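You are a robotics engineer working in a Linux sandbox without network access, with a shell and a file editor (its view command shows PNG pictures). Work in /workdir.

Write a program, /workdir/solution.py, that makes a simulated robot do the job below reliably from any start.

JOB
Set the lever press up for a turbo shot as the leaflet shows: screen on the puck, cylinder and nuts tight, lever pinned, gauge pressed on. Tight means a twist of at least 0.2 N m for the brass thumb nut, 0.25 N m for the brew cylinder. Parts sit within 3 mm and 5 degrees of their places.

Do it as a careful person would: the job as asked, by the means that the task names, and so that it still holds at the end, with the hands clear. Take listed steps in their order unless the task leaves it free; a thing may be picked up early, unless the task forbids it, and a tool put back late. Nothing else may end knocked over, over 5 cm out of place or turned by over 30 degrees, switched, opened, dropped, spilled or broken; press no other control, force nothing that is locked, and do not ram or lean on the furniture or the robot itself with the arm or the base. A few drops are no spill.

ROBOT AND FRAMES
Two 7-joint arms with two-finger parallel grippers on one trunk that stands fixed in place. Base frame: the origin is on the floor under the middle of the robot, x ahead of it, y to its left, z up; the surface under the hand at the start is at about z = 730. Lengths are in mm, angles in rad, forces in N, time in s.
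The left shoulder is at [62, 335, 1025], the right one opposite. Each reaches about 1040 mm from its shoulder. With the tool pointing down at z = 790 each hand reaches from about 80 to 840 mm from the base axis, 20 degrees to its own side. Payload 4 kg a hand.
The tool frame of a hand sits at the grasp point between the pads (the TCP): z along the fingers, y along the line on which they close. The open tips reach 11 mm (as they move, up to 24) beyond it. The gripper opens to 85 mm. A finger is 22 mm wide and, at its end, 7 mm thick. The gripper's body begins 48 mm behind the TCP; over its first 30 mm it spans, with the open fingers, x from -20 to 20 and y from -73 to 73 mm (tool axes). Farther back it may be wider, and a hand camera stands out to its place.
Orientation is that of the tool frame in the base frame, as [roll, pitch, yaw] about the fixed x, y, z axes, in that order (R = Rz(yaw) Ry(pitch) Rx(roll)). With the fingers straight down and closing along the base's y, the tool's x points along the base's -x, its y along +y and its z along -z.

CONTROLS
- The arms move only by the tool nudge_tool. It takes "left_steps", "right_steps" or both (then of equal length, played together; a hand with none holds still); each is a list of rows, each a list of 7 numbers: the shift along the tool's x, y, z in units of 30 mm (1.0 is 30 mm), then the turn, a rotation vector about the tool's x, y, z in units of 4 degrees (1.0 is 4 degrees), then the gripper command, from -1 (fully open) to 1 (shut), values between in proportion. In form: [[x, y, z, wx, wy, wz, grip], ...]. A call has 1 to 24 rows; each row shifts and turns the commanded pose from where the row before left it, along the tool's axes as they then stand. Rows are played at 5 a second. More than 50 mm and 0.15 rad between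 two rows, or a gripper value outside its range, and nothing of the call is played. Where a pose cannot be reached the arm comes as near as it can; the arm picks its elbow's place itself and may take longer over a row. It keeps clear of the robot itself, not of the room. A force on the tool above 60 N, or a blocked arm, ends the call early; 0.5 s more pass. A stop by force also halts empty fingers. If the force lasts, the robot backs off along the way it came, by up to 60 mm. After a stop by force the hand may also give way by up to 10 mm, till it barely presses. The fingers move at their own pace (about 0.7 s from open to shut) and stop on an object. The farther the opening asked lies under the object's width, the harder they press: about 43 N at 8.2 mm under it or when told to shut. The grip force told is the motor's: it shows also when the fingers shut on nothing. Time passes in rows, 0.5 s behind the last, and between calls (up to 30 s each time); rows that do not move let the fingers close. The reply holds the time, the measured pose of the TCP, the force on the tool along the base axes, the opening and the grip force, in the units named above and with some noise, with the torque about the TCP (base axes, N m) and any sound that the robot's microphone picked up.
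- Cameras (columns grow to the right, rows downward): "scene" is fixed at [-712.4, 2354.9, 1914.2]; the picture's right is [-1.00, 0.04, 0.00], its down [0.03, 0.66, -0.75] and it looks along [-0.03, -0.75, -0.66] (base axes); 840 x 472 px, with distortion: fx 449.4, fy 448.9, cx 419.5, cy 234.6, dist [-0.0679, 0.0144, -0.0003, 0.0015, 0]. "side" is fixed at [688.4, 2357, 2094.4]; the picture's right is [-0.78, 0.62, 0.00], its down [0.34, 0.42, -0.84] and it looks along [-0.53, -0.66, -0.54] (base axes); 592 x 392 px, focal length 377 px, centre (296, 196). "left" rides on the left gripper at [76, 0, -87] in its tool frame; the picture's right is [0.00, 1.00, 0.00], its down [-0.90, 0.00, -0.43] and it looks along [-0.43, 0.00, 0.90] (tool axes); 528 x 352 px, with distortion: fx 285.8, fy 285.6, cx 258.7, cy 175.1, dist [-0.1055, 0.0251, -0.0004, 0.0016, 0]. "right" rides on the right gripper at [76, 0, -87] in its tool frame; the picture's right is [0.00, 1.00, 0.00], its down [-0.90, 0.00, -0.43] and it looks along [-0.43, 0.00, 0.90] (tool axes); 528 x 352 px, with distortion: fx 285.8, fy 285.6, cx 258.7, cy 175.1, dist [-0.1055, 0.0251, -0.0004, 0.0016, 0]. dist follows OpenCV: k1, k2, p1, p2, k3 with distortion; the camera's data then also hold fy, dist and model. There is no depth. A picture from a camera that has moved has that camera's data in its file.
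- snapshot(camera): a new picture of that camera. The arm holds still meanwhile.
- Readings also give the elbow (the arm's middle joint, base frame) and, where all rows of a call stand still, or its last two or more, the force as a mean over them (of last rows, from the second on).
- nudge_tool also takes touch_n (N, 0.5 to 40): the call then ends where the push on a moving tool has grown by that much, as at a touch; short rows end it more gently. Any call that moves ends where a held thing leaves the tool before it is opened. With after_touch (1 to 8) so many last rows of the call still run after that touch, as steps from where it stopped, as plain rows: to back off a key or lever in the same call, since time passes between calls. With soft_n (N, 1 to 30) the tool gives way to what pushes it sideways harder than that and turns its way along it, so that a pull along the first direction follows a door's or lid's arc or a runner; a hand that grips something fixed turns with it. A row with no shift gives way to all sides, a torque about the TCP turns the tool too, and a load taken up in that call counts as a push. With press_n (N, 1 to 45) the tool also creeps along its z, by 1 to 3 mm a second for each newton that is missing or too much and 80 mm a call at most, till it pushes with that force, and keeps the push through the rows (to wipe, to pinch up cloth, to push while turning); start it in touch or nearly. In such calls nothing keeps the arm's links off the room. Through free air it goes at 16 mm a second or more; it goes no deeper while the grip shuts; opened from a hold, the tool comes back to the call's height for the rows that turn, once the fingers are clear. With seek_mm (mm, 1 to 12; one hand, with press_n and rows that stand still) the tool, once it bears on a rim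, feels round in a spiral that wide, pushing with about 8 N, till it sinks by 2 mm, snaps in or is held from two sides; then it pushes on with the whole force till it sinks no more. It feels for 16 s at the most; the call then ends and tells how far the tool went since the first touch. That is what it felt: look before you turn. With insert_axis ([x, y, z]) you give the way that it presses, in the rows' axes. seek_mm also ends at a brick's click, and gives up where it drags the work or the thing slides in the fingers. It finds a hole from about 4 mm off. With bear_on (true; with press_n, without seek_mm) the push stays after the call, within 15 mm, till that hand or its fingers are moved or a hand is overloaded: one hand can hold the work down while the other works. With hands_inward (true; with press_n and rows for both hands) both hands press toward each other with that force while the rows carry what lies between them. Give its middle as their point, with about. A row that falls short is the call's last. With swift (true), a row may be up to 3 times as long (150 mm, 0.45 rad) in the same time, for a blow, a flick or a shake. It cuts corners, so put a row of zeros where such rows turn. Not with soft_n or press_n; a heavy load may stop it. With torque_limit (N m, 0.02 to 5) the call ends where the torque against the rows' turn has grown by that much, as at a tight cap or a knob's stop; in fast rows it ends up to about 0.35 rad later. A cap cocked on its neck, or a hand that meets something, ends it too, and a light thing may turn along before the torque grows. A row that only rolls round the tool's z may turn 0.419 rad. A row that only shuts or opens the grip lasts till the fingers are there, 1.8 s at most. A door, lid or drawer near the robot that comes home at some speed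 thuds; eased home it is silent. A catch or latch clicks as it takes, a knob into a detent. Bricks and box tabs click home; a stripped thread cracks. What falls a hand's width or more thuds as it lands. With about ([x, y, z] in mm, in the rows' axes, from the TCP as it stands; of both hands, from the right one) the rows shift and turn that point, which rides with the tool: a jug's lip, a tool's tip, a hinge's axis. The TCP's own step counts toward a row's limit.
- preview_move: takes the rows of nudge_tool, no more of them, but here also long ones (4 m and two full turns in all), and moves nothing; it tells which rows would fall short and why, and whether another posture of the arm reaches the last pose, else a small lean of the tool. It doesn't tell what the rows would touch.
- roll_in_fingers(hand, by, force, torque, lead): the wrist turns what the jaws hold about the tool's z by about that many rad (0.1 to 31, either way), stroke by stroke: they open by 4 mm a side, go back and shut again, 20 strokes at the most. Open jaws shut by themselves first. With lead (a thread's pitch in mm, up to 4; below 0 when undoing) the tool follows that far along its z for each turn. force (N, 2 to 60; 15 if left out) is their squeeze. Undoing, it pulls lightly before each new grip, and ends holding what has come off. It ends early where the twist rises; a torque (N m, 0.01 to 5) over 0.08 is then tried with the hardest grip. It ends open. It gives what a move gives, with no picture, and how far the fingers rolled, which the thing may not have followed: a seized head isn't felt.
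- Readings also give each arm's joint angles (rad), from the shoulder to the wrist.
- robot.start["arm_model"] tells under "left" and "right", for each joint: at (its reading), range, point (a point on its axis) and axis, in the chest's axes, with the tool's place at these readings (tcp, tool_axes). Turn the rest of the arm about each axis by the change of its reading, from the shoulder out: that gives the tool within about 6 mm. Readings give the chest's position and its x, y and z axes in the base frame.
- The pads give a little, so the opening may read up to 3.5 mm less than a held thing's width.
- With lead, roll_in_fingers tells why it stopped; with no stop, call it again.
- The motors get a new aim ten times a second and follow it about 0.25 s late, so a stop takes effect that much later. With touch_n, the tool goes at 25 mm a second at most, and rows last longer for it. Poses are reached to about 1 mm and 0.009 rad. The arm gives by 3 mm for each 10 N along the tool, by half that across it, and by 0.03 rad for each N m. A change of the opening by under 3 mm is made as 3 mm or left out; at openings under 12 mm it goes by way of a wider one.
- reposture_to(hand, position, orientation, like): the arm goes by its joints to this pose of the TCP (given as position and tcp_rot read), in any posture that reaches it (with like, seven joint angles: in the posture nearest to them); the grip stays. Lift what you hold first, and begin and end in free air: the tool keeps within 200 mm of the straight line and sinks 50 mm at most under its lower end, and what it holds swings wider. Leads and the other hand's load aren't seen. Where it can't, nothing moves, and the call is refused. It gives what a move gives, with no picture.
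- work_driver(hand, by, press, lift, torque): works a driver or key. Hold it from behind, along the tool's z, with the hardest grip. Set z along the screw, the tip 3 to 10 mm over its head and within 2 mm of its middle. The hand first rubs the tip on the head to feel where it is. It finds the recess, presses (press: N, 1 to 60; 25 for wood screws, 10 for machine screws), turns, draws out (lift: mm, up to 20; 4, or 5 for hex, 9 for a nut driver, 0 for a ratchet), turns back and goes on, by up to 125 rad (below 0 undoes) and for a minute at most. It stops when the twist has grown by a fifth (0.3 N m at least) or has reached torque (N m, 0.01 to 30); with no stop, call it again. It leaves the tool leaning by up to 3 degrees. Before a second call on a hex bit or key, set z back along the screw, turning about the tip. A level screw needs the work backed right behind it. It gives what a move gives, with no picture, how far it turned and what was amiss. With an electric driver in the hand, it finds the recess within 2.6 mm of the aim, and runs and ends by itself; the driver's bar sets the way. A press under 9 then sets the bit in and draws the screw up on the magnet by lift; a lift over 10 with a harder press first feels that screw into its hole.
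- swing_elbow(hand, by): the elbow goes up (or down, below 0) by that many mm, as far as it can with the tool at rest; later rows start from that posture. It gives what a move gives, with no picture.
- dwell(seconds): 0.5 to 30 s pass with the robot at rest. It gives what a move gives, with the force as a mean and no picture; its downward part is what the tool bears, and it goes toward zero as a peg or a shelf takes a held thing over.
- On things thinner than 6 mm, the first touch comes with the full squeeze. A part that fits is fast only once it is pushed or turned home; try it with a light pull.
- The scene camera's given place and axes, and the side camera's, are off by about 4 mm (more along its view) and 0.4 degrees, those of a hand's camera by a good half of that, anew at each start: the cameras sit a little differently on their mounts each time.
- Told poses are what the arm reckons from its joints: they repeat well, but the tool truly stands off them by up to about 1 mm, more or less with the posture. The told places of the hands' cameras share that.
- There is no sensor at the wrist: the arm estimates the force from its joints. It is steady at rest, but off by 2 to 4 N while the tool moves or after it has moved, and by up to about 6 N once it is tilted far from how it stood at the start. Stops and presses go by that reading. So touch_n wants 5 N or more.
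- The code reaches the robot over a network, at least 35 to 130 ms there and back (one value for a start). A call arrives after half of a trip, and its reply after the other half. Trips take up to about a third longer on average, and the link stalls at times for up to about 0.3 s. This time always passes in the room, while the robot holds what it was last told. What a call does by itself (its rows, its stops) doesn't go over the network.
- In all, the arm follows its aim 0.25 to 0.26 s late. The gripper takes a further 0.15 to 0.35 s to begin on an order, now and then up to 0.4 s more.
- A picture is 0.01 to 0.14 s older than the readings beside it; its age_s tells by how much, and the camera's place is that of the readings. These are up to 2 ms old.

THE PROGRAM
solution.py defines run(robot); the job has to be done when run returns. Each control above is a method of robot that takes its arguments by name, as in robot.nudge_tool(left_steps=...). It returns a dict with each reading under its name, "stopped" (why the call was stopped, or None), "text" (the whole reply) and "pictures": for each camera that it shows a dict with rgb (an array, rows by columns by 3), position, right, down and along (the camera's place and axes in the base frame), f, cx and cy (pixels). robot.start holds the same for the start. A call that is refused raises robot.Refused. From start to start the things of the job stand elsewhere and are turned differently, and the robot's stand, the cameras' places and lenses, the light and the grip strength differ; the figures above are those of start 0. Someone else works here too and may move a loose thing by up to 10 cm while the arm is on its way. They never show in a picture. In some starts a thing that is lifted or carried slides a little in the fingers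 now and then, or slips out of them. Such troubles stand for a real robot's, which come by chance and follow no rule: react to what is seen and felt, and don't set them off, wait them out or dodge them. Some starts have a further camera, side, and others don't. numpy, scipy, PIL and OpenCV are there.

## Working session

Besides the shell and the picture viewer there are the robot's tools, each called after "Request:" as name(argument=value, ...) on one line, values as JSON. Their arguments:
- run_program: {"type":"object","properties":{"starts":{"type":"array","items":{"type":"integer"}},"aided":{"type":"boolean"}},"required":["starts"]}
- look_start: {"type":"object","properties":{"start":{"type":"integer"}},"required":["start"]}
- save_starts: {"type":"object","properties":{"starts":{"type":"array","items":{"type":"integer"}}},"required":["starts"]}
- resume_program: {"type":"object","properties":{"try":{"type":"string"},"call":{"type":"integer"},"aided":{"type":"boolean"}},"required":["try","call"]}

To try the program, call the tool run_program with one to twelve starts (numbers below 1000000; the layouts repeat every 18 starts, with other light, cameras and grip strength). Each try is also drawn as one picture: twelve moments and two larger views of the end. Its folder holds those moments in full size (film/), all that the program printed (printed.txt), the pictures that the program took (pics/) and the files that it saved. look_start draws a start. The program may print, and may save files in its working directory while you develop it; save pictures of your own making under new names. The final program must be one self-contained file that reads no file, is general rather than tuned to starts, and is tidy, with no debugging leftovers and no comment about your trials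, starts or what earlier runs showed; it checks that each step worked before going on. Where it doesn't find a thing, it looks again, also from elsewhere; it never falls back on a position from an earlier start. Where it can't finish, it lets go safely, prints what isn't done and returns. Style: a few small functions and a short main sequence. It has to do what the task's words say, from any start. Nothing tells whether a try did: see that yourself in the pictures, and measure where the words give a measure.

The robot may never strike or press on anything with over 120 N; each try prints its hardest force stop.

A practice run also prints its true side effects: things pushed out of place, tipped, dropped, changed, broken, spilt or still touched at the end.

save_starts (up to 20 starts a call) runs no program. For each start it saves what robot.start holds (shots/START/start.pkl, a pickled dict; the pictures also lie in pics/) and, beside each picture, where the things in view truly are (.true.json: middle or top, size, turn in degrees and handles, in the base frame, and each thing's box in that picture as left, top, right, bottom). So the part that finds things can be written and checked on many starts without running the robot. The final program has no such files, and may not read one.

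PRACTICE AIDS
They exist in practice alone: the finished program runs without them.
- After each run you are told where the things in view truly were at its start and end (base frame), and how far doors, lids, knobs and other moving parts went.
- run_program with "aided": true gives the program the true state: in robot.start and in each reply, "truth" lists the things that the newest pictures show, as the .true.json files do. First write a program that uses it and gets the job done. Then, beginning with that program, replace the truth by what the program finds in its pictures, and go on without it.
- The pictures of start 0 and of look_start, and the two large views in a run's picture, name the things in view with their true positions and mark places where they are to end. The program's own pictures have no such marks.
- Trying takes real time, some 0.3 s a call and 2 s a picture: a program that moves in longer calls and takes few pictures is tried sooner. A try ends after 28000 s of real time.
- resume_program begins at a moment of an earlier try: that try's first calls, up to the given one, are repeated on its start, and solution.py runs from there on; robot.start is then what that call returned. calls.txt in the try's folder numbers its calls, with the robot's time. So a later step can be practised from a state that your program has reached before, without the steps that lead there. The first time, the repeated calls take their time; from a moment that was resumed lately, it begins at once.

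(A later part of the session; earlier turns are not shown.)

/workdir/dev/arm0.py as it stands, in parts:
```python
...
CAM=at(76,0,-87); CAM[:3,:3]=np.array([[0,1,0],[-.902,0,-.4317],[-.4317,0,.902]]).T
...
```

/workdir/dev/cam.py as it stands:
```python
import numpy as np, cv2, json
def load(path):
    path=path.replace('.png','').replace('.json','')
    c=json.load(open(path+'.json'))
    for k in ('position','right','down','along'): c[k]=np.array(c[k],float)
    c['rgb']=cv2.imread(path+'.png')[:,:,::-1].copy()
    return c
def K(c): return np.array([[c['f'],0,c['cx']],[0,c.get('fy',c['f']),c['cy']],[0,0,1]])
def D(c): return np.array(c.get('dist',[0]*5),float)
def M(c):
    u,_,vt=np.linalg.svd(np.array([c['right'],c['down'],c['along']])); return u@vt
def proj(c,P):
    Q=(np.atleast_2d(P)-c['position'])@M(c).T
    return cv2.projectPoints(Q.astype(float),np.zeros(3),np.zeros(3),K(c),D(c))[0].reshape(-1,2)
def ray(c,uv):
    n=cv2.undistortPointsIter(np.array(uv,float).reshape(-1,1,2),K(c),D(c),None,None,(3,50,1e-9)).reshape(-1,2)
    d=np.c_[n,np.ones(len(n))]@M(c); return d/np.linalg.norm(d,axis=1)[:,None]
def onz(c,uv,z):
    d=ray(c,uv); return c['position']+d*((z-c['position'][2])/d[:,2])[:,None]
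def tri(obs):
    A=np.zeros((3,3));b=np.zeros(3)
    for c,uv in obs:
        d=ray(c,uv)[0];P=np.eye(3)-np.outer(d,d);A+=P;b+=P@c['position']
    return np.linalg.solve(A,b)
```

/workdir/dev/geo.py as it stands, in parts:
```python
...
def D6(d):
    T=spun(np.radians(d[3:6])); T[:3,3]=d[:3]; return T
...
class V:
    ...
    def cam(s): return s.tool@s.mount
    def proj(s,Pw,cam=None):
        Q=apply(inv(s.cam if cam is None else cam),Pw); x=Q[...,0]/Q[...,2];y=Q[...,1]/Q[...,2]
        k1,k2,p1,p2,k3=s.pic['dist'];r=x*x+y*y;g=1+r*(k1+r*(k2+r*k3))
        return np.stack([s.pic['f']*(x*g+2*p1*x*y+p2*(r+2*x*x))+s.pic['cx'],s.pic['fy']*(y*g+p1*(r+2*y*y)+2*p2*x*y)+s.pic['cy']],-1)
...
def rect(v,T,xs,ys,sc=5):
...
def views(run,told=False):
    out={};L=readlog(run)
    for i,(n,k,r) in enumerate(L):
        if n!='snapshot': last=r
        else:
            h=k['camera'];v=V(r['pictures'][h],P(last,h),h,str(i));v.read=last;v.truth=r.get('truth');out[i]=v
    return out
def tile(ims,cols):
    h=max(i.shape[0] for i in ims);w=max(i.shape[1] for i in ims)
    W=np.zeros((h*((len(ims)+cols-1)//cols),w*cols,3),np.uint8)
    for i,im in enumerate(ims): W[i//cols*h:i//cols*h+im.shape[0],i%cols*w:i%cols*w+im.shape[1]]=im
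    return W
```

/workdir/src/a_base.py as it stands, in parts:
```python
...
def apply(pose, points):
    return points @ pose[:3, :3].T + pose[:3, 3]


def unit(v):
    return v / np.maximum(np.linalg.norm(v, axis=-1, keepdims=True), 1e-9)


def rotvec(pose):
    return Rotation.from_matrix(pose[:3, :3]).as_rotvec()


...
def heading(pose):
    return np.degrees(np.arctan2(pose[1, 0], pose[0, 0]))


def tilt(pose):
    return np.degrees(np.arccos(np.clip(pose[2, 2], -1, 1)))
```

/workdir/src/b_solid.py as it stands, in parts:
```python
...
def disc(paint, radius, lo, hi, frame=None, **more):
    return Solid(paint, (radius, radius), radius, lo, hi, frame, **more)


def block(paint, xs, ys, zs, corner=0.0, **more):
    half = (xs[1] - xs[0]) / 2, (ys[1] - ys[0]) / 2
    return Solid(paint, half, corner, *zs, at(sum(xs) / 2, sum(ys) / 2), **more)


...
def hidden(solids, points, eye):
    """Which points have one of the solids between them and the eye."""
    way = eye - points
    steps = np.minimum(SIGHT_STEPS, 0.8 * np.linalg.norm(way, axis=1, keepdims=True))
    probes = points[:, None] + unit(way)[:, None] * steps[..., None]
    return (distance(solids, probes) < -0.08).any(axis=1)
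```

View /workdir/v/a.png

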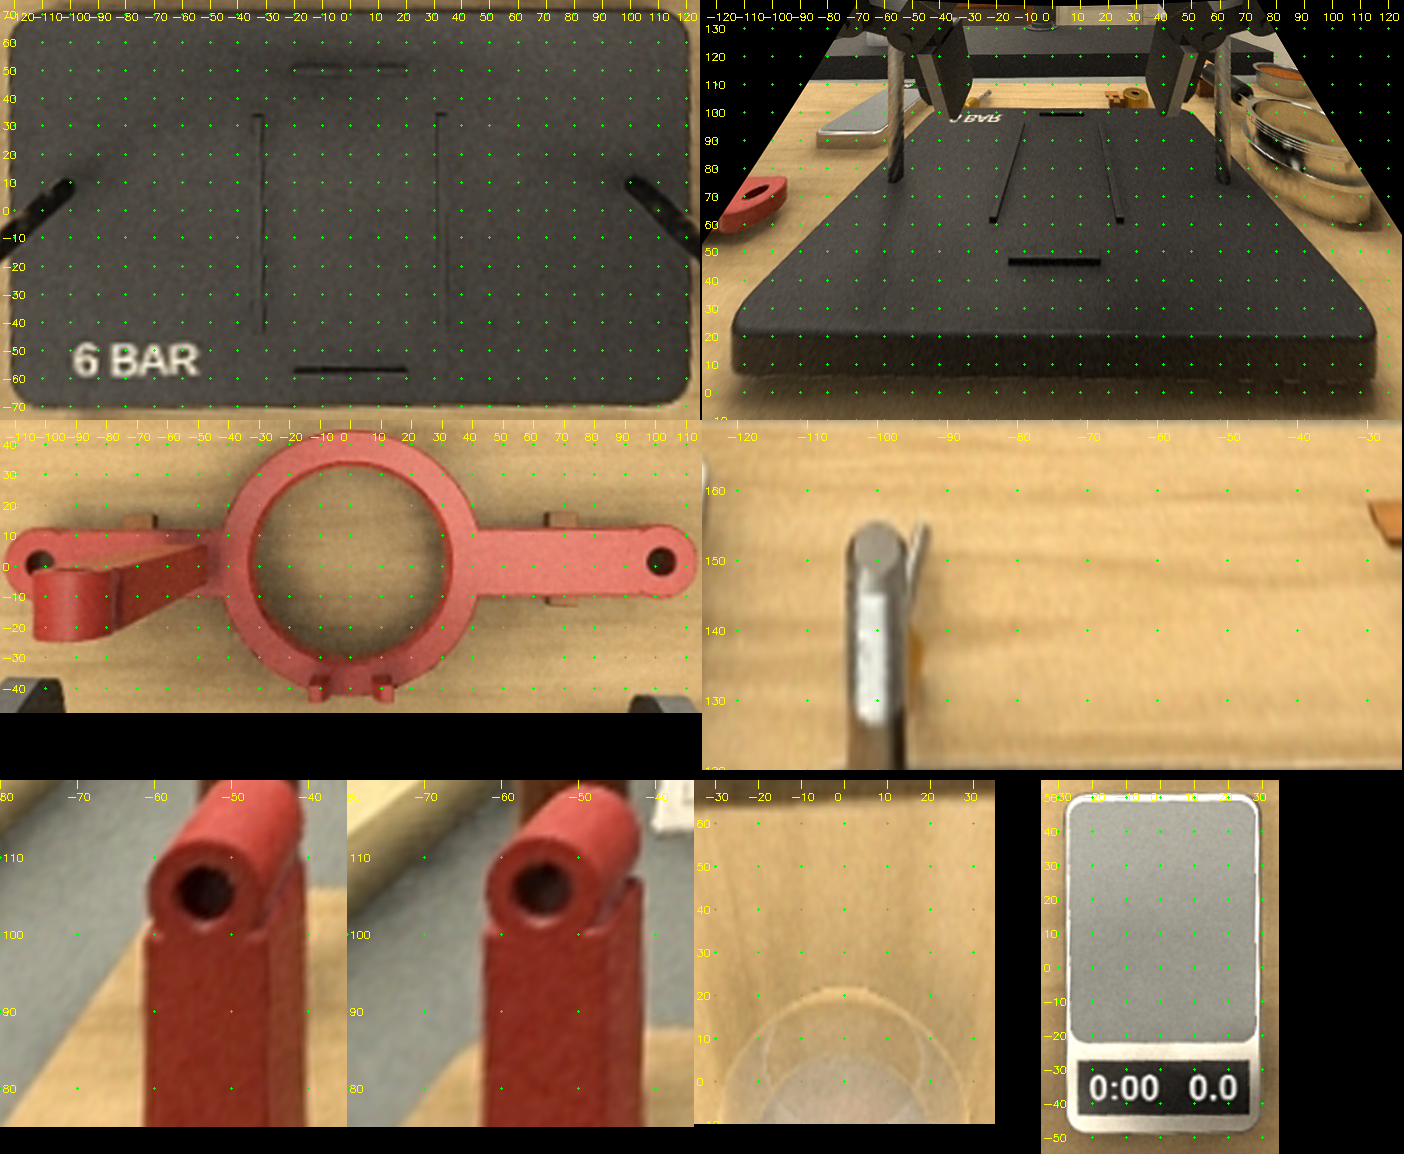

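```bash
cd /workdir/dev; cat > bundle.py <<'E'
from geo import *
def gripper(w):
    tip=np.interp(w,[0,15,30,45,58,72,85],[23.9,24.2,23.5,21.7,19.2,15.4,10.6]);o=[]
    for s in (1,-1):
        ys=lambda a,b:tuple(sorted((s*a,s*b)))
        o+=[block('k',(-13,13),ys(w/2-1.5,w/2+9),(tip-38,tip+2)),block('k',(-11,11),ys(w/2,w/2+15),(tip-40,tip-3)),block('k',(-21,21),ys(w/2-8,w/2+33),(tip-62,tip-33)),block('k',(-21,21),ys(0,75),(-90,-46))]
    return o
class Dims(dict):
    def __call__(s,n,v):
        return s.setdefault(n,float(v))
def outline(sol,T,v):
    eye=apply(inv(T),v.cam[:3,3]);o=[x.outline(eye) for x in sol]
    return np.vstack([a for a,b in o]),np.vstack([b for a,b in o])
def match(sol,T,v,reach,others=(),thr=4):
    p,t=outline(sol,T,v);eye=apply(inv(T),v.cam[:3,3])
    W=apply(T,p);uv=v.proj(W);Q=apply(inv(v.cam),W)
    ok=(Q[:,2]>20)&(np.abs(Q[:,:2]/Q[:,2:]).max(1)<1.2)&(uv>reach+2).all(1)&(uv<[526-reach,350-reach]).all(1)
    idx=np.nonzero(ok)[0]
    if not len(idx): return idx,np.zeros((0,2)),np.zeros((0,2)),np.zeros(0),uv[idx]
    h=hidden([x for x in sol if x.paint!='glass'] or [disc('k',.1,0,.1)],p[idx],eye)
    w=v.read[v.h+'_opening'] if hasattr(v,'read') else 85
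    h|=hidden(gripper(w),apply(inv(v.tool),W[idx]),v.mount[:3,3])
    for so,To in others: h|=hidden(so,apply(inv(To),W[idx]),apply(inv(To),v.cam[:3,3]))
    idx=idx[~h];uv=uv[idx]
    if not len(idx): return idx,np.zeros((0,2)),np.zeros((0,2)),np.zeros(0),uv
    d=unit(v.proj(apply(T,p[idx]+.2*t[idx]))-uv);n=np.c_[-d[:,1],d[:,0]]
    s=np.arange(-reach-1,reach+1.01,.5)
    prof=0
    for k in (-1,0,1):
        m=(uv[:,None]+n[:,None]*s[None,:,None]+k*d[:,None]).astype(np.float32)
        prof=prof+cv2.remap(v.f,m[...,0],m[...,1],cv2.INTER_LINEAR)/3
    g=np.linalg.norm(prof[:,2:]-prof[:,:-2],axis=2);s=s[1:-1]
    pk=(g[:,1:-1]>=g[:,2:])&(g[:,1:-1]>g[:,:-2])
    sc=pk*np.minimum(g[:,1:-1],25)*np.exp(-.5*(s[1:-1]/(.6*reach))**2)
    j=sc.argmax(1)+1;r=np.arange(len(j));a,b,c=g[r,j-1],g[r,j],g[r,j+1]
    off=s[j]+.25*(a-c)/np.minimum(a-2*b+c,-1e-6)
    w=np.clip((b-thr)/12,0,1)*(sc.max(1)>0)
    off=np.where(w>0,off,0)
    return idx,uv+n*off[:,None],n,w,uv
def bundle(items,dims,mounts,free_dims=True,free_mount=True,reaches=(6,4,3,2,2),verbose=True,slop=0):
    # items: dict(model,T,views,sig(6),held(optional fn view->pose))
    for it in items: it['model'](dims); it.setdefault('T0',it['T'].copy())
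    names=list(dims) if free_dims else []; d0=dict(dims)
    hs=list(mounts) if free_mount else []
    allv=list({id(v):v for it in items for v in it['views']}.values())
    for v in allv:
        if not hasattr(v,'tool0'): v.tool0=v.tool.copy(); v.e=np.zeros(3)
    def state(x):
        D=Dims(dims);D.update({n:dims[n]+x[i] for i,n in enumerate(names)});k=len(names)
        M={h:mounts[h].copy() for h in mounts}
        for h in hs: M[h]=mounts[h]+x[k:k+6];k+=6
        Ts=[]
        for it in items: Ts.append(it['T']@D6(x[k:k+6]));k+=6
        E=[v.e+(x[k+3*i:k+3*i+3] if slop else 0) for i,v in enumerate(allv)]
        for v,e in zip(allv,E): v.mount=CAM@D6(M[v.h]); v.tool=at(*e)@v.tool0
        return D,M,Ts,E
    N=len(names)+6*len(hs)+6*len(items)+(3*len(allv) if slop else 0)
    W=lambda it,T,v:it['held'](v)@T if 'held' in it else T
    for reach in reaches:
        D,M,Ts,E=state(np.zeros(N));ms=[[match(it['model'](D),W(it,T,v),v,reach,it['occ'](v) if 'occ' in it else ()) for v in it['views']] for it,T in zip(items,Ts)]
        cache={}
        def res(x):
            D,M,Ts,E=state(x);r=[]
            for i,(it,T,mm) in enumerate(zip(items,Ts,ms)):
                key=(i,tuple(D[n] for n in it.setdefault('names',list((lambda q:(it['model'](q),q)[1])(Dims())))))
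                if key not in cache: cache[key]=it['model'](D)
                sol=cache[key]
                for v,(idx,q,n,w,_) in zip(it['views'],mm):
                    Tw=W(it,T,v);k2=key+(id(v),)
                    if k2 not in cache: cache[k2]=outline(sol,W(it,items[i]['T'],v),v)[0]
                    p=cache[k2]
                    r.append(((v.proj(apply(Tw,p[np.minimum(idx,len(p)-1)]))-q)*n).sum(1))
            pr=[(D[n]-d0[n])/2 for n in names]
            for h in hs: pr+=list(M[h]/[2,2,2,.3,.3,.3])
            for it,T in zip(items,Ts):
                e=inv(it['T0'])@T;pr+=list(np.r_[e[:3,3],np.degrees(rotvec(e))]/it['sig'])
            if slop: pr+=list(np.ravel(E)/slop)
            return np.concatenate(r+[pr]),len(pr)
        r0,npr=res(np.zeros(N));J=np.array([(res(np.eye(N)[i]*1e-4)[0]-r0)/1e-4 for i in range(N)]).T
        J[np.abs(J)>100]=0
        w0=np.concatenate([m[3] for mm in ms for m in mm]);x=np.zeros(N)
        for _ in range(6):
            r=r0+J@x;w=np.r_[w0/(1+(r[:-npr]/(.2*reach))**2)/2,np.ones(npr)]
            H=J.T@(J*w[:,None]);x=-np.linalg.solve(H,J.T@(w*r0))
        D,M,Ts,E=state(x);dims.update(D);mounts.update(M)
        for it,T in zip(items,Ts): it['T']=T
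        for v,e in zip(allv,E): v.e=e
    sd=np.sqrt(np.diag(np.linalg.inv(H)))
    if verbose:
        print('med',np.median(np.abs(r[:-npr][w0>.5])).round(3),' '.join('%s=%.2f(%.1f)'%(n,dims[n],s) for n,s in zip(names,sd)))
        print(mounts)
        for it in items: print(it['model'].__name__,it['T'][:3,3],round(heading(it['T']),2),round(tilt(it['T']),2))
        if slop: print('slop',np.array(E).std(0))
def draw(v,things,size=420,reach=2):
    ms=[match(sol,T,v,reach) for sol,T in things]
    uv=np.vstack([m[4] for m in ms])
    if not len(uv): return np.zeros((size,size,3),np.uint8)
    lo,hi=uv.min(0)-8,uv.max(0)+8;sc=size/(hi-lo).max();c=(lo+hi)/2
    A=np.array([[sc,0,size/2-sc*c[0]],[0,sc,size/2-sc*c[1]]])
    im=cv2.warpAffine(v.rgb[:,:,::-1].copy(),A,(size,size),flags=cv2.INTER_CUBIC)
    for m in ms:
        for p,w in zip(m[4],m[3]): cv2.circle(im,tuple(int(a*16) for a in A@[*p,1]),14,(0,255,0) if w>.3 else (255,0,255),-1,cv2.LINE_AA,4)
    cv2.putText(im,v.name,(3,14),0,.5,(0,255,255),1)
    return im
E
cat > models0.py <<'E'
from bundle import *
AY=rx(-90)   # local z -> +y
AX=ry(90)    # local z -> +x
def base(d):
    top=d('btop',20);y=d('by',-10);s=[block('black',(-120,120),(y-70,y+70),(d('blo',5),top),corner=d('bc',12))]
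    for x in (-100,100): s+=[disc('steel',d('rod',4),top,d('rodtop',162),at(x),edges='sh')]
    s+=[block('black',(-20,20),(d('ribf',-67)-2,d('ribf',-67)),(top,top+2),edges=''),block('black',(-20,20),(d('ribb',39),d('ribb',39)+2),(top,top+2),edges='')]
    return s
def bridge(d):
    t=d('bt',10);w=d('bw',11.3);px=d('px',-54);hz=d('hz',105.5);pw=d('pw',7);ph=d('ph',8)
    s=[disc('red',d('ro',42.5),0,t,bore=d('ri',31),edges='lshH')]
    for k in (-1,1): s+=[block('red',sorted((k*35,k*94.)),(-w,w),(0,t),edges='lh'),disc('red',d('eo',11.5),0,t,at(100*k),bore=d('ei',4.5),edges='lshH')]
    s+=[block('red',(px-ph,px+ph),(-pw,pw),(t,d('pt',100)),edges='s'),disc('red',d('hr',7.5),-pw,pw,at(px,0,hz)@AY,bore=d('hi',3.6),edges='lshLH')]
    for k in (-1,1): s+=[block('red',sorted((k*d('l0',7),k*d('l1',13))),(d('l2',-42),d('l3',-35)),(t,d('l4',20)),edges='sh')]
    return s
def scale(d):
    return [block('steel',(-29,29),(-50,50),(d('s0',0),d('st',14)),corner=d('sc',7)),block('grey',(-d('sw',27),d('sw',27)),(d('sp0',-22),d('sp1',48)),(d('st',14),15),corner=5,edges='h'),
      block('black',(-d('dw',25),d('dw',25)),(d('d0',-43),d('d1',-27)),(d('st',14),d('st',14)+.2),edges='h')]
def pillar(d): return [disc('walnut',d('pr',10.5),0,110,bore=d('pb',4.5),edges='lshH')]
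def nut(d): return [disc('brass',d('nr',13.5),0,d('nh',14),bore=d('nb',4),edges='lshH')]
def pin(d): return [disc('brass',d('pinr',8),-21,d('pinh',-7),AY),disc('steel',d('pins',3),d('pinh',-7),21,AY,edges='sh')]
def basket(d): return [disc('steel',d('kr',27),0,22,edges='ls'),disc('steel',d('kR',29.5),22,d('kt',23.5),bore=d('ki',25.5),edges='lshH')]
def screen(d): return [disc('steel',d('scr',24.5),0,2)]
def gauge(d): return [disc('brass',d('gb',8.75),0,d('gz',9),edges='ls'),disc('steel',d('gr',19.5),d('gz',9),d('gt',22))]
def cylinder(d): return [disc('steel',d('cf',34.5),0,d('cz',11)),disc('black',d('cr',28.7),d('cz',11),56,bore=d('ci',23),edges='lshH')]
def porta(d):
    z=d('hz2',32);r=d('hr2',10.5)
    return [disc('steel',d('f0',30),0,d('fz0',18),bore=27,edges='ls'),disc('steel',d('f1',34),d('fz0',18),d('fz1',21),bore=27),disc('steel',d('f2',31.5),d('fz1',21),44,bore=d('fi',27.5),edges='shH'),
      block('steel',(-d('nw',5.5),d('nw',5.5)),(d('h0',-54),-31),(z-d('nh2',5),z+d('nh2',5)),edges='lh'),disc('black',r,d('h1',-108),d('h0',-54),at(z=z)@AY),disc('orange',r,d('h2',-141),d('h1',-108)-2,at(z=z)@AY)]
def lever(d):
    a,b,h=d('li',7.7),d('lo',11),d('lh',7.5);s=[]
    for k in (-1,1):
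        s+=[block('steel',(6,d('lx0',86)),sorted((k*a,k*b)),(-h,h),edges='lh'),disc('steel',d('ler',7.5),*sorted((k*a,k*b)),AY,bore=d('leb',3.6),edges='lshLH')]
    return s+[block('steel',(d('lx0',86),d('lx1',102)),(-b,b),(-h,h)),disc('walnut',d('lr',11),d('lx1',102),d('lx2',201),AX)]
def piston(d): return [disc('cream',d('hdr',22),0,d('hdz',14)),disc('steel',d('rdr',7),d('hdz',14),d('c0',52),edges='s'),disc('steel',d('cor',15),d('c0',52),d('c1',60)),disc('steel',d('str',5),d('c1',60),86,edges='sh')]
def glass(d):
    r0,r1,r2,z1=d('g0',22),d('g1',27),d('g2',24),d('gz1',20)
    return [disc('glass',r0,0,z1,taper=(r1-r0)/z1,edges='ls'),disc('glass',r1,z1,62,taper=(r2-r1)/(62-z1),edges='sh')]
E
cat > an3.py <<'E'
from models0 import *
Vs=views('../runs/007_start2');d=Dims();M={'left':np.zeros(6)}
S=np.array([3,3,.3,.1,.1,2.])
its=[dict(model=base,T=at(450,-52,740)@rz(-88.4)@at(0,10),views=[Vs[i] for i in (7,12,18,24,29,34,39)],sig=S),
dict(model=bridge,T=at(454,228,748)@rz(-88.4),views=[Vs[i] for i in (44,49,55,60,85)],sig=S),
dict(model=scale,T=at(347,130,740)@rz(-88.4),views=[Vs[i] for i in (7,44,49,75,80)],sig=S),
dict(model=pillar,T=at(541,326,740),views=[Vs[i] for i in (44,49,85)],sig=S)]
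bundle(its,d,M,free_dims=False,reaches=(8,5),verbose=False);bundle(its,d,M,reaches=(5,3,2,2),slop=.4)
print(M)
pickle.dump(M,open('m2.pkl','wb'))
ims=[draw(v,[(it['model'](d),it['T'])],480) for it,vs in zip(its,((0,2,4,6),(0,1,2,3),(3,4),(2,))) for v in [it['views'][j] for j in vs]]
cv2.imwrite('../v/a.png',tile(ims,4))
E
sed -i 's/^import sys; sys.path.insert(0,.\/workdir\/dev.)/import sys,pickle; sys.path.insert(0,"\/workdir\/dev")/' geo.py; time python3 an3.py
```

```text
med 0.257 btop=22.42(0.4) by=-8.61(0.1) blo=7.37(0.5) bc=11.85(0.4) rod=3.41(0.0) rodtop=162.46(0.5) ribf=-67.00(2.0) ribb=39.00(2.0) bt=11.00(0.2) bw=10.78(0.1) px=-53.97(0.1) hz=106.33(0.3) pw=6.25(0.1) ph=7.67(0.1) ro=42.75(0.1) ri=31.25(0.1) eo=11.96(0.1) ei=4.58(0.1) pt=100.00(2.0) hr=7.31(0.1) hi=3.49(0.2) l0=6.70(0.2) l1=12.93(0.2) l2=-41.20(0.3) l3=-36.03(0.3) l4=22.63(0.7) s0=0.26(0.3) st=13.60(0.2) sc=7.35(0.5) sw=27.02(0.1) sp0=-22.91(0.2) sp1=47.50(0.2) dw=25.17(0.2) d0=-44.23(0.2) d1=-28.23(0.2) pr=10.76(0.1) pb=4.47(0.2)
{'left': array([-0.03,  0.77,  2.25, -0.14, -0.04,  0.02])}
base [458.12 -51.71 740.12] -88.15 0.1
bridge [453.83 228.16 748.18] -88.21 0.06
scale [346.67 129.62 740.03] -88.07 0.02
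pillar [540.99 326.13 739.75] -0.0 0.05
slop [0.23 0.27 0.18]
{'left': array([-0.03,  0.77,  2.25, -0.14, -0.04,  0.02])}
real	0m8.370s
user	0m8.282s
sys	0m0.290s
```

View /workdir/v/a.png

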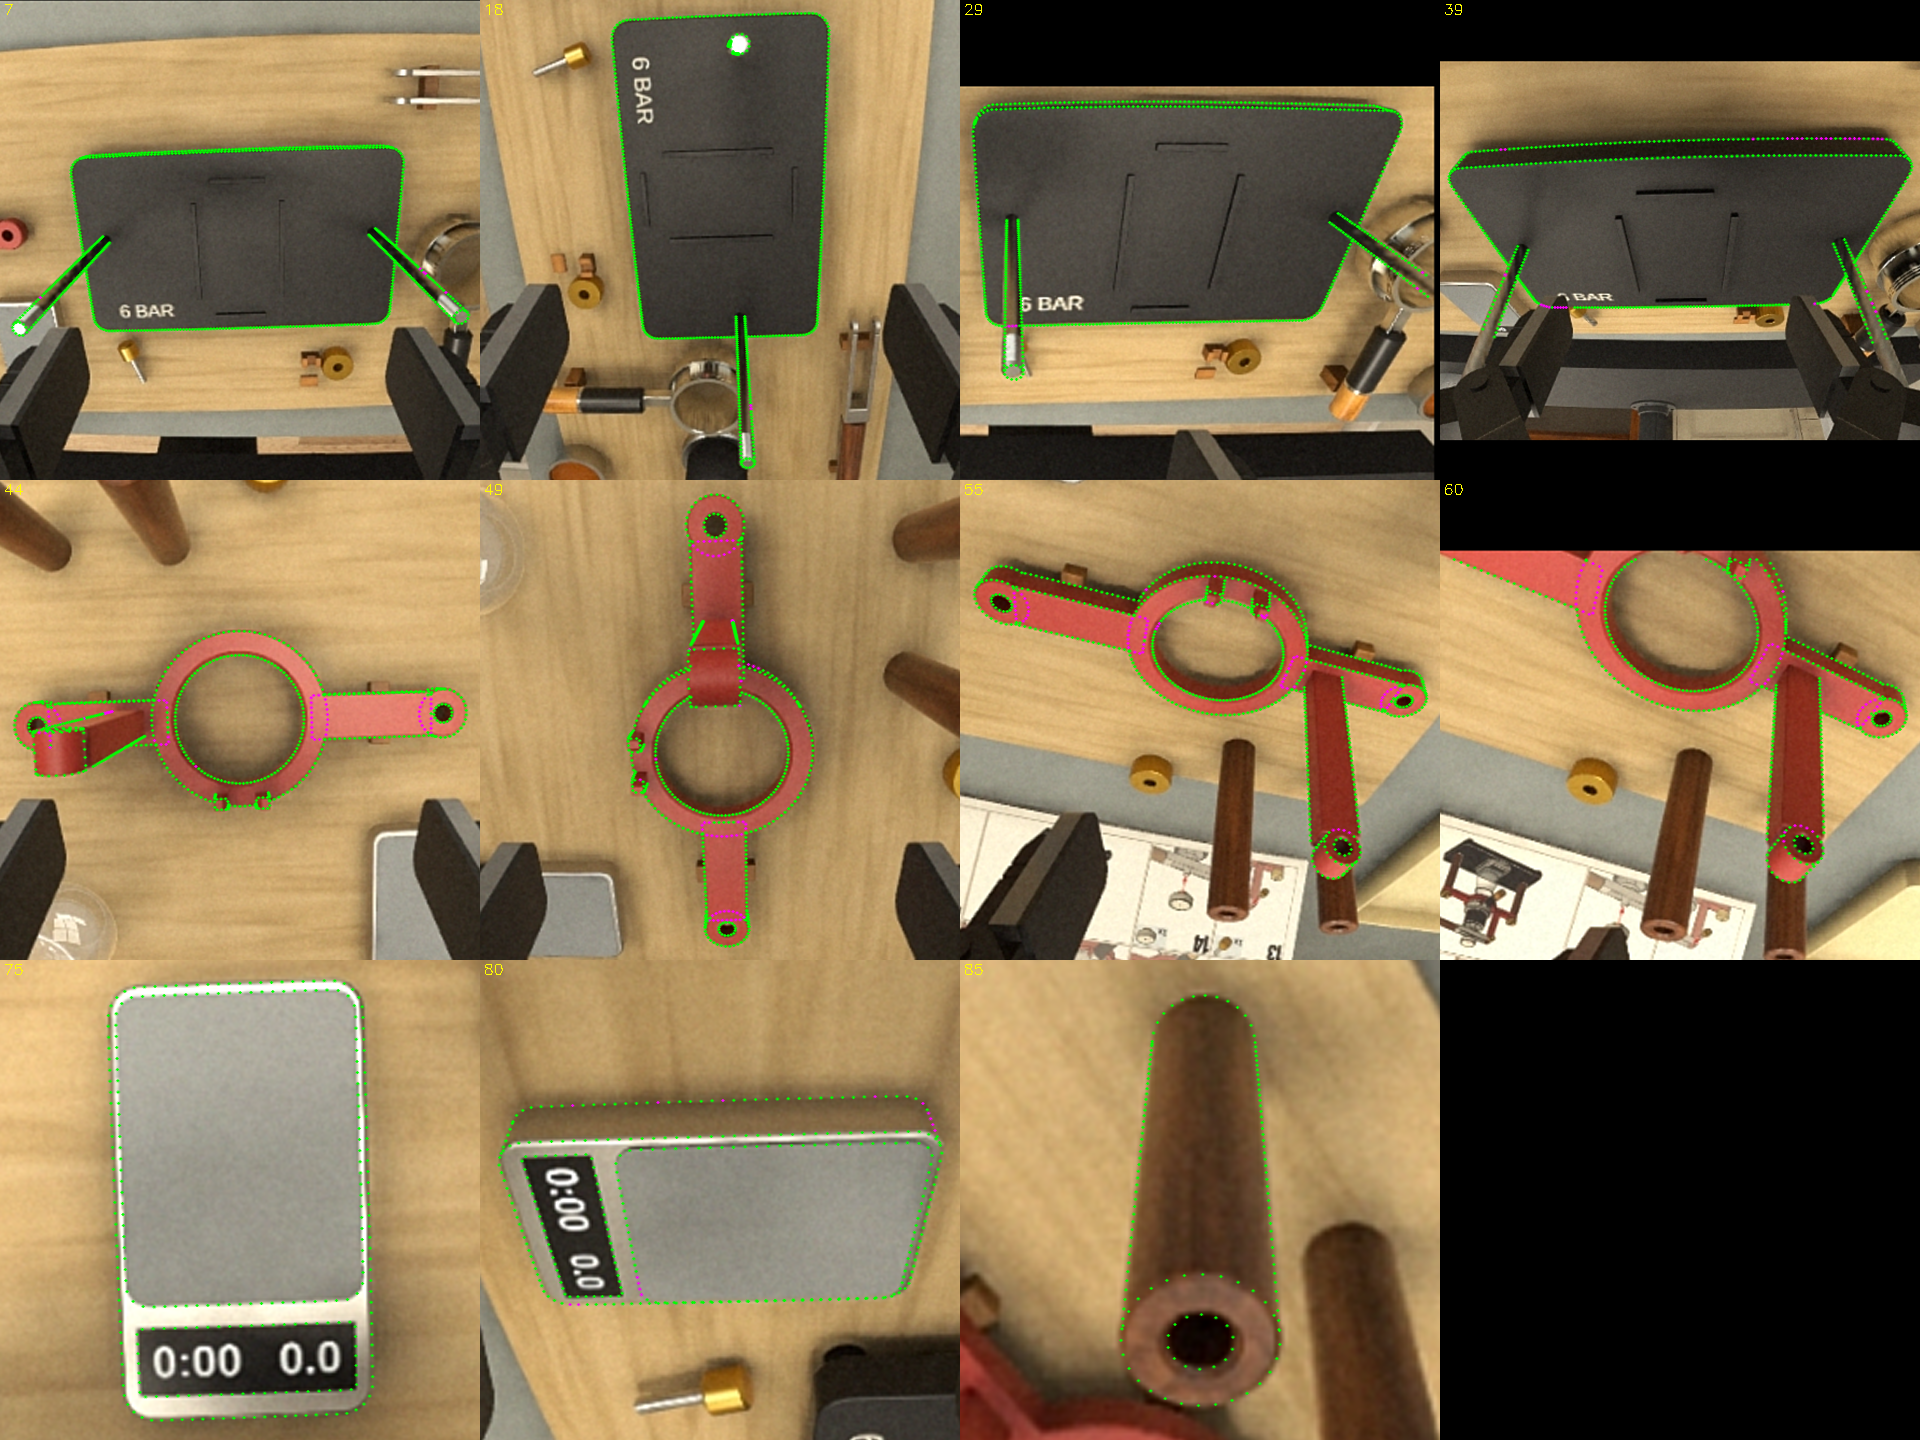

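```bash
cd /workdir/dev; cat > an4.py <<'E'
from models0 import *
import cam,glob
Vs=views('../runs/007_start2');d=Dims();M={'left':np.array([-0.03,0.77,2.25,-0.14,-0.04,0.02]),'right':np.zeros(6)}
O={}
for f in glob.glob('../runs/004_start2/pics/*_right.png')+glob.glob('../runs/004_start2/pics/*_left.png'):
    n=f.split('/')[-1];h=n[4:-4]
    if n[:3]!='000': O[int(n[:3])]=V(cam.load(f),None,h,'o'+n[:3])
S=np.array([3,3,.3,.1,.1,2.]);S2=np.array([3,3,3,3,3,3.])
Z=rz(-88.2)
its=[dict(model=porta,T=at(381,-230,740)@Z@at(0,54),views=[O[i] for i in (74,78,84,88,127)]+[Vs[12],Vs[18]],sig=S),
dict(model=lever,T=at(566,-263,759)@Z@at(-98),views=[O[i] for i in (122,127,108,88)]+[Vs[18]],sig=S),
dict(model=cylinder,T=at(441,-325,740),views=[O[i] for i in (84,88,98,103,108)],sig=S),
dict(model=gauge,T=at(498,-399,740),views=[O[i] for i in (88,98,103,108,127)],sig=S),
dict(model=basket,T=at(302,-344,740),views=[O[i] for i in (74,93,98,117)],sig=S),
dict(model=piston,T=at(480,-552,748)@rz(-93)@ry(98)@at(z=-43),views=[O[i] for i in (112,117,103,98)],sig=S2),
dict(model=pin,T=at(336,40,748)@rz(109),views=[O[i] for i in (43,58)]+[Vs[i] for i in (7,18,75,80)],sig=S),
dict(model=nut,T=at(335,-139,740),views=[O[74],O[63],Vs[7],Vs[29]],sig=S),
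dict(model=glass,T=at(341,320,740),views=[O[48],O[53],Vs[65],Vs[70]],sig=S),
]
bundle(its,d,M,free_dims=False,reaches=(8,5),verbose=False);bundle(its,d,M,reaches=(6,5,4,3,2,2),slop=.6)
ims=[draw(v,[(it['model'](d),it['T'])],400) for it,vs in zip(its,((0,1,4),(0,1),(0,3),(4,),(1,),(0,),(1,),(0,),(2,3,1))) for v in [it['views'][j] for j in vs]]
cv2.imwrite('../v/a.png',tile(ims,5))
E
time python3 an4.py
```

```text
med 0.362 hz2=31.12(0.3) hr2=10.53(0.1) f0=27.19(0.1) fz0=23.16(0.3) f1=34.33(0.1) fz1=23.31(0.3) f2=29.08(0.1) fi=29.05(0.1) nw=4.53(0.1) h0=-55.49(0.2) nh2=0.65(0.3) h1=-107.10(0.2) h2=-140.65(0.4) li=9.17(0.1) lo=9.17(0.1) lh=6.22(0.1) lx0=85.02(0.4) ler=6.06(0.2) leb=3.25(0.3) lx1=99.17(0.3) lr=10.73(0.1) lx2=200.81(0.4) cf=33.40(0.1) cz=13.36(0.4) cr=28.21(0.1) ci=22.65(0.1) gb=8.35(1.0) gz=7.19(0.5) gr=18.33(0.1) gt=21.35(0.4) kr=25.48(0.2) kR=30.26(0.1) kt=22.24(0.2) ki=25.63(0.1) hdr=21.81(0.1) hdz=14.03(0.2) rdr=7.83(0.2) c0=51.42(0.3) cor=15.20(0.5) c1=59.14(0.3) str=1.56(0.3) pinr=7.72(0.1) pinh=-7.16(0.2) pins=2.88(0.1) nr=13.46(0.1) nh=12.69(0.5) nb=4.10(0.2) g0=22.05(0.2) g1=27.90(0.3) g2=23.87(0.1) gz1=20.02(1.6)
{'left': array([-0.14,  1.06,  2.79, -0.06, -0.05, -0.04]), 'right': array([ 0.37,  3.56, -2.73, -0.14,  0.08, -0.02])}
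porta [ 436.14 -227.61  740.55] -88.01 0.01
lever [ 566.01 -164.39  758.82] -88.94 0.13
cylinder [ 441.33 -325.54  739.47] 0.0 0.01
gauge [ 497.24 -399.37  739.96] 0.0 0.01
basket [ 301.77 -344.29  740.2 ] 0.0 0.03
piston [ 481.85 -509.74  753.8 ] 87.01 97.82
pin [335.91  39.73 748.09] 109.73 0.0
nut [ 335.6  -138.99  739.88] -0.0 0.0
glass [341.4  321.15 739.94] 0.0 0.02
slop [0.2  0.25 0.26]
real	0m23.521s
user	0m23.695s
sys	0m0.356s
```

View /workdir/v/a.png

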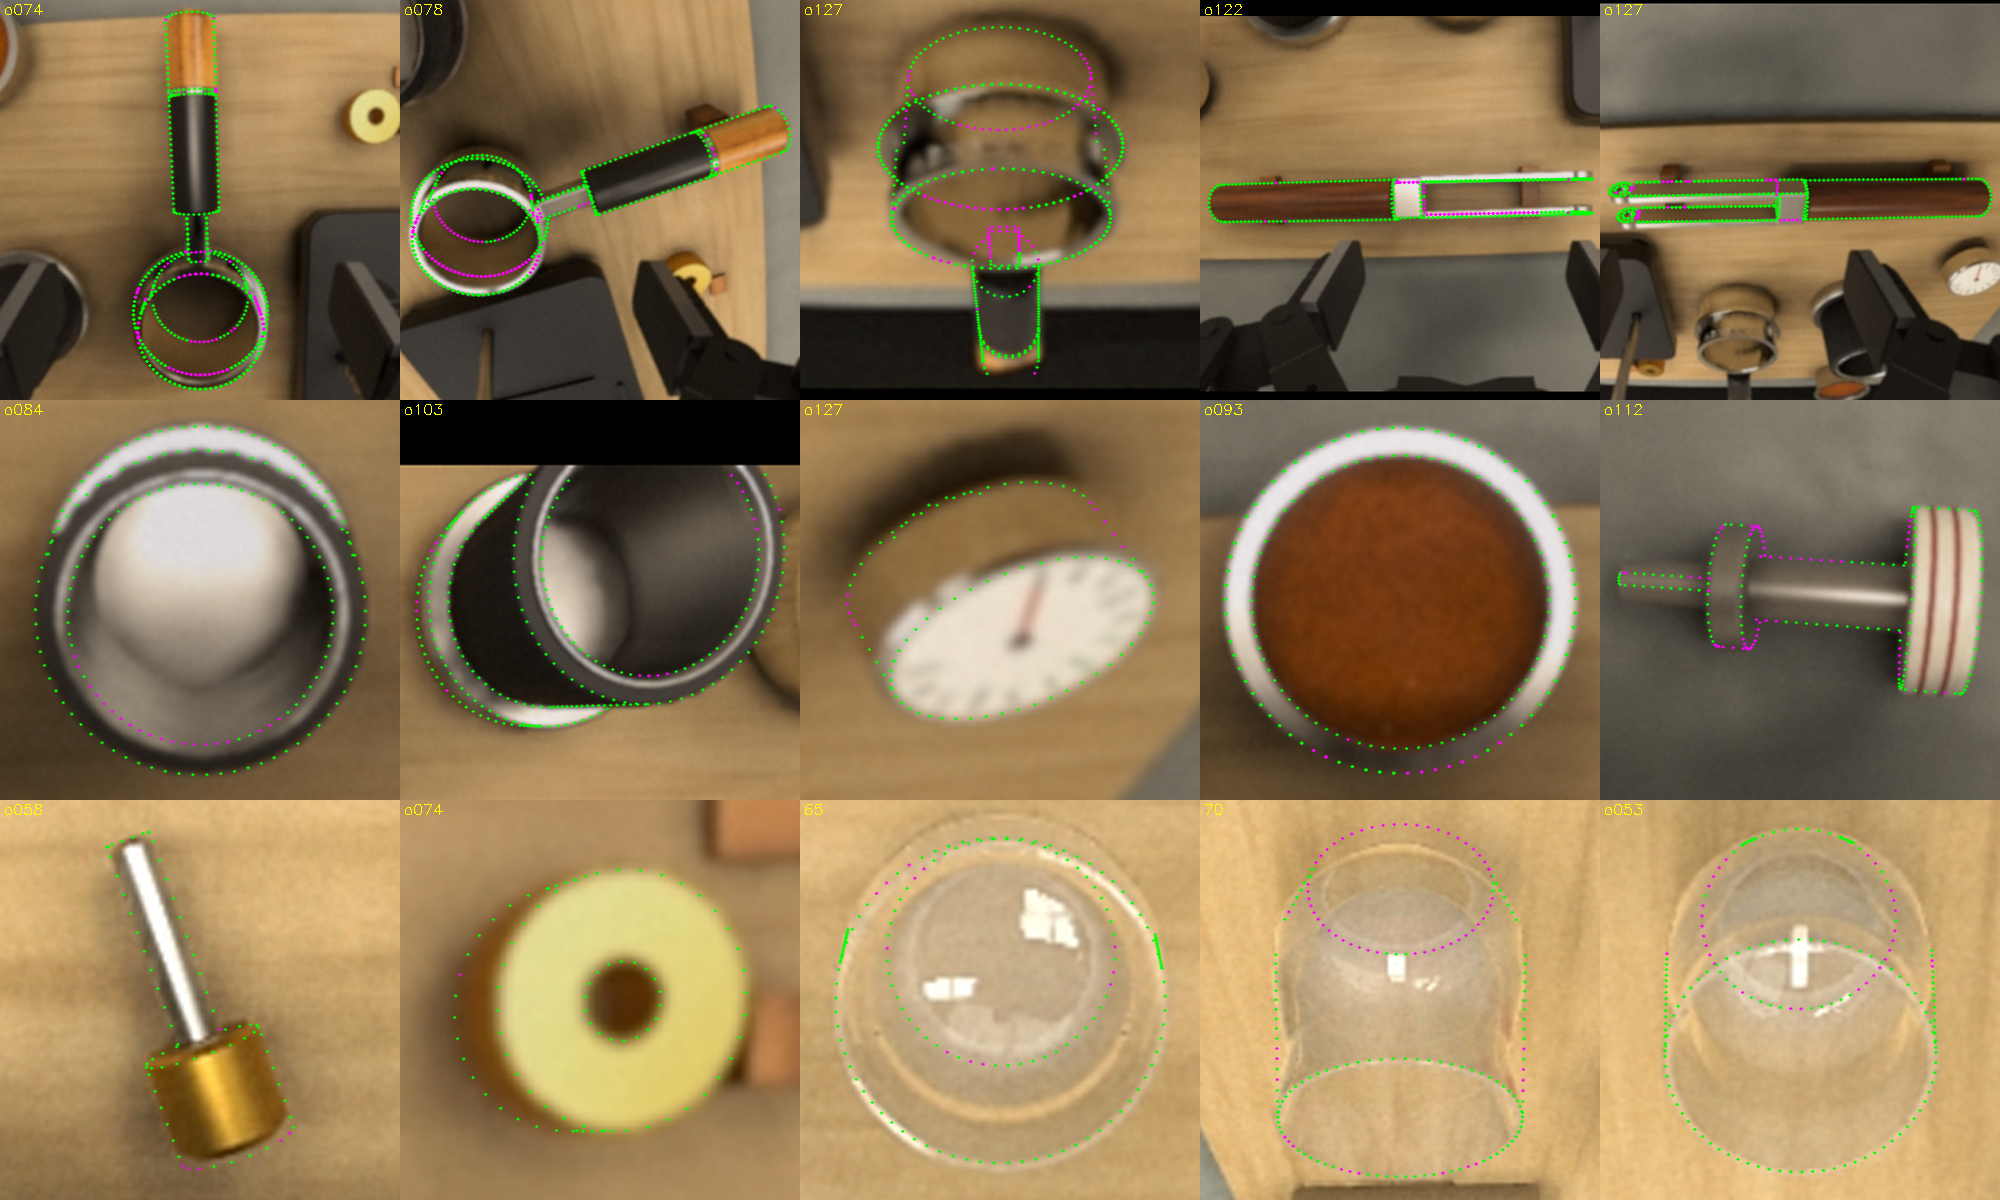

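```bash
cd /workdir/dev; cat > an5.py <<'E'
from models0 import *
Vs=views('../runs/007_start2')
v=Vs[75];v.mount=CAM@D6(np.array([-0.1,0.9,2.4,-0.1,-0.05,0.0]));v.tool=np.eye(4)
def g(im): return (255*(im/255.)**0.55).astype(np.uint8)
im=cv2.resize(v.rgb[200:,:,::-1],None,fx=3.4,fy=3.4,interpolation=cv2.INTER_CUBIC)
a=rect(v,at(x=11)@ry(90)@rz(90),(25,75),(-45,25),7)
b=rect(v,at(y=42.5)@rx(90),(-25,25),(-45,25),7)
c=rect(v,at(x=19.5)@ry(90)@rz(90),(-10,80),(-70,0),7)
cv2.imwrite('../v/a.png',g(tile([im,np.hstack([a,b,c])],1)))
print(at(x=11)@ry(90)@rz(90))
sh=[]
for s in range(18):
    d=pickle.load(open(f'../shots/{s}/start.pkl','rb'))
    o=[]
    for h in ('left','right'):
        f=d['pictures'][h]['rgb'].astype(np.float32).mean(2)[215:300,100:430]
        g1=np.abs(cv2.Sobel(f,-1,1,0));g2=np.abs(cv2.Sobel(cv2.GaussianBlur(f,(0,0),2),-1,1,0))
        o.append(np.percentile(g1,99.5)/np.percentile(g2,99.5))
    print(s,np.round(o,2),end='; ')
E
python3 an5.py
```

```text
[[ 0. -0.  1. 11.]
 [ 1.  0.  0.  0.]
 [-0.  1.  0.  0.]
 [ 0.  0.  0.  1.]]
0 [1.88 1.95]; 1 [2.58 1.76]; 2 [2.64 1.6 ]; 3 [2.47 2.  ]; 4 [2.4  1.93]; 5 [2.71 2.06]; 6 [2.35 2.39]; 7 [2.79 2.16]; 8 [2.45 1.99]; 9 [2.72 1.99]; 10 [2.67 2.18]; 11 [2.51 1.9 ]; 12 [2.31 1.96]; 13 [2.76 2.03]; 14 [2.02 1.84]; 15 [2.54 1.86]; 16 [2.32 2.45]; 17 [1.81 2.27]; 
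```

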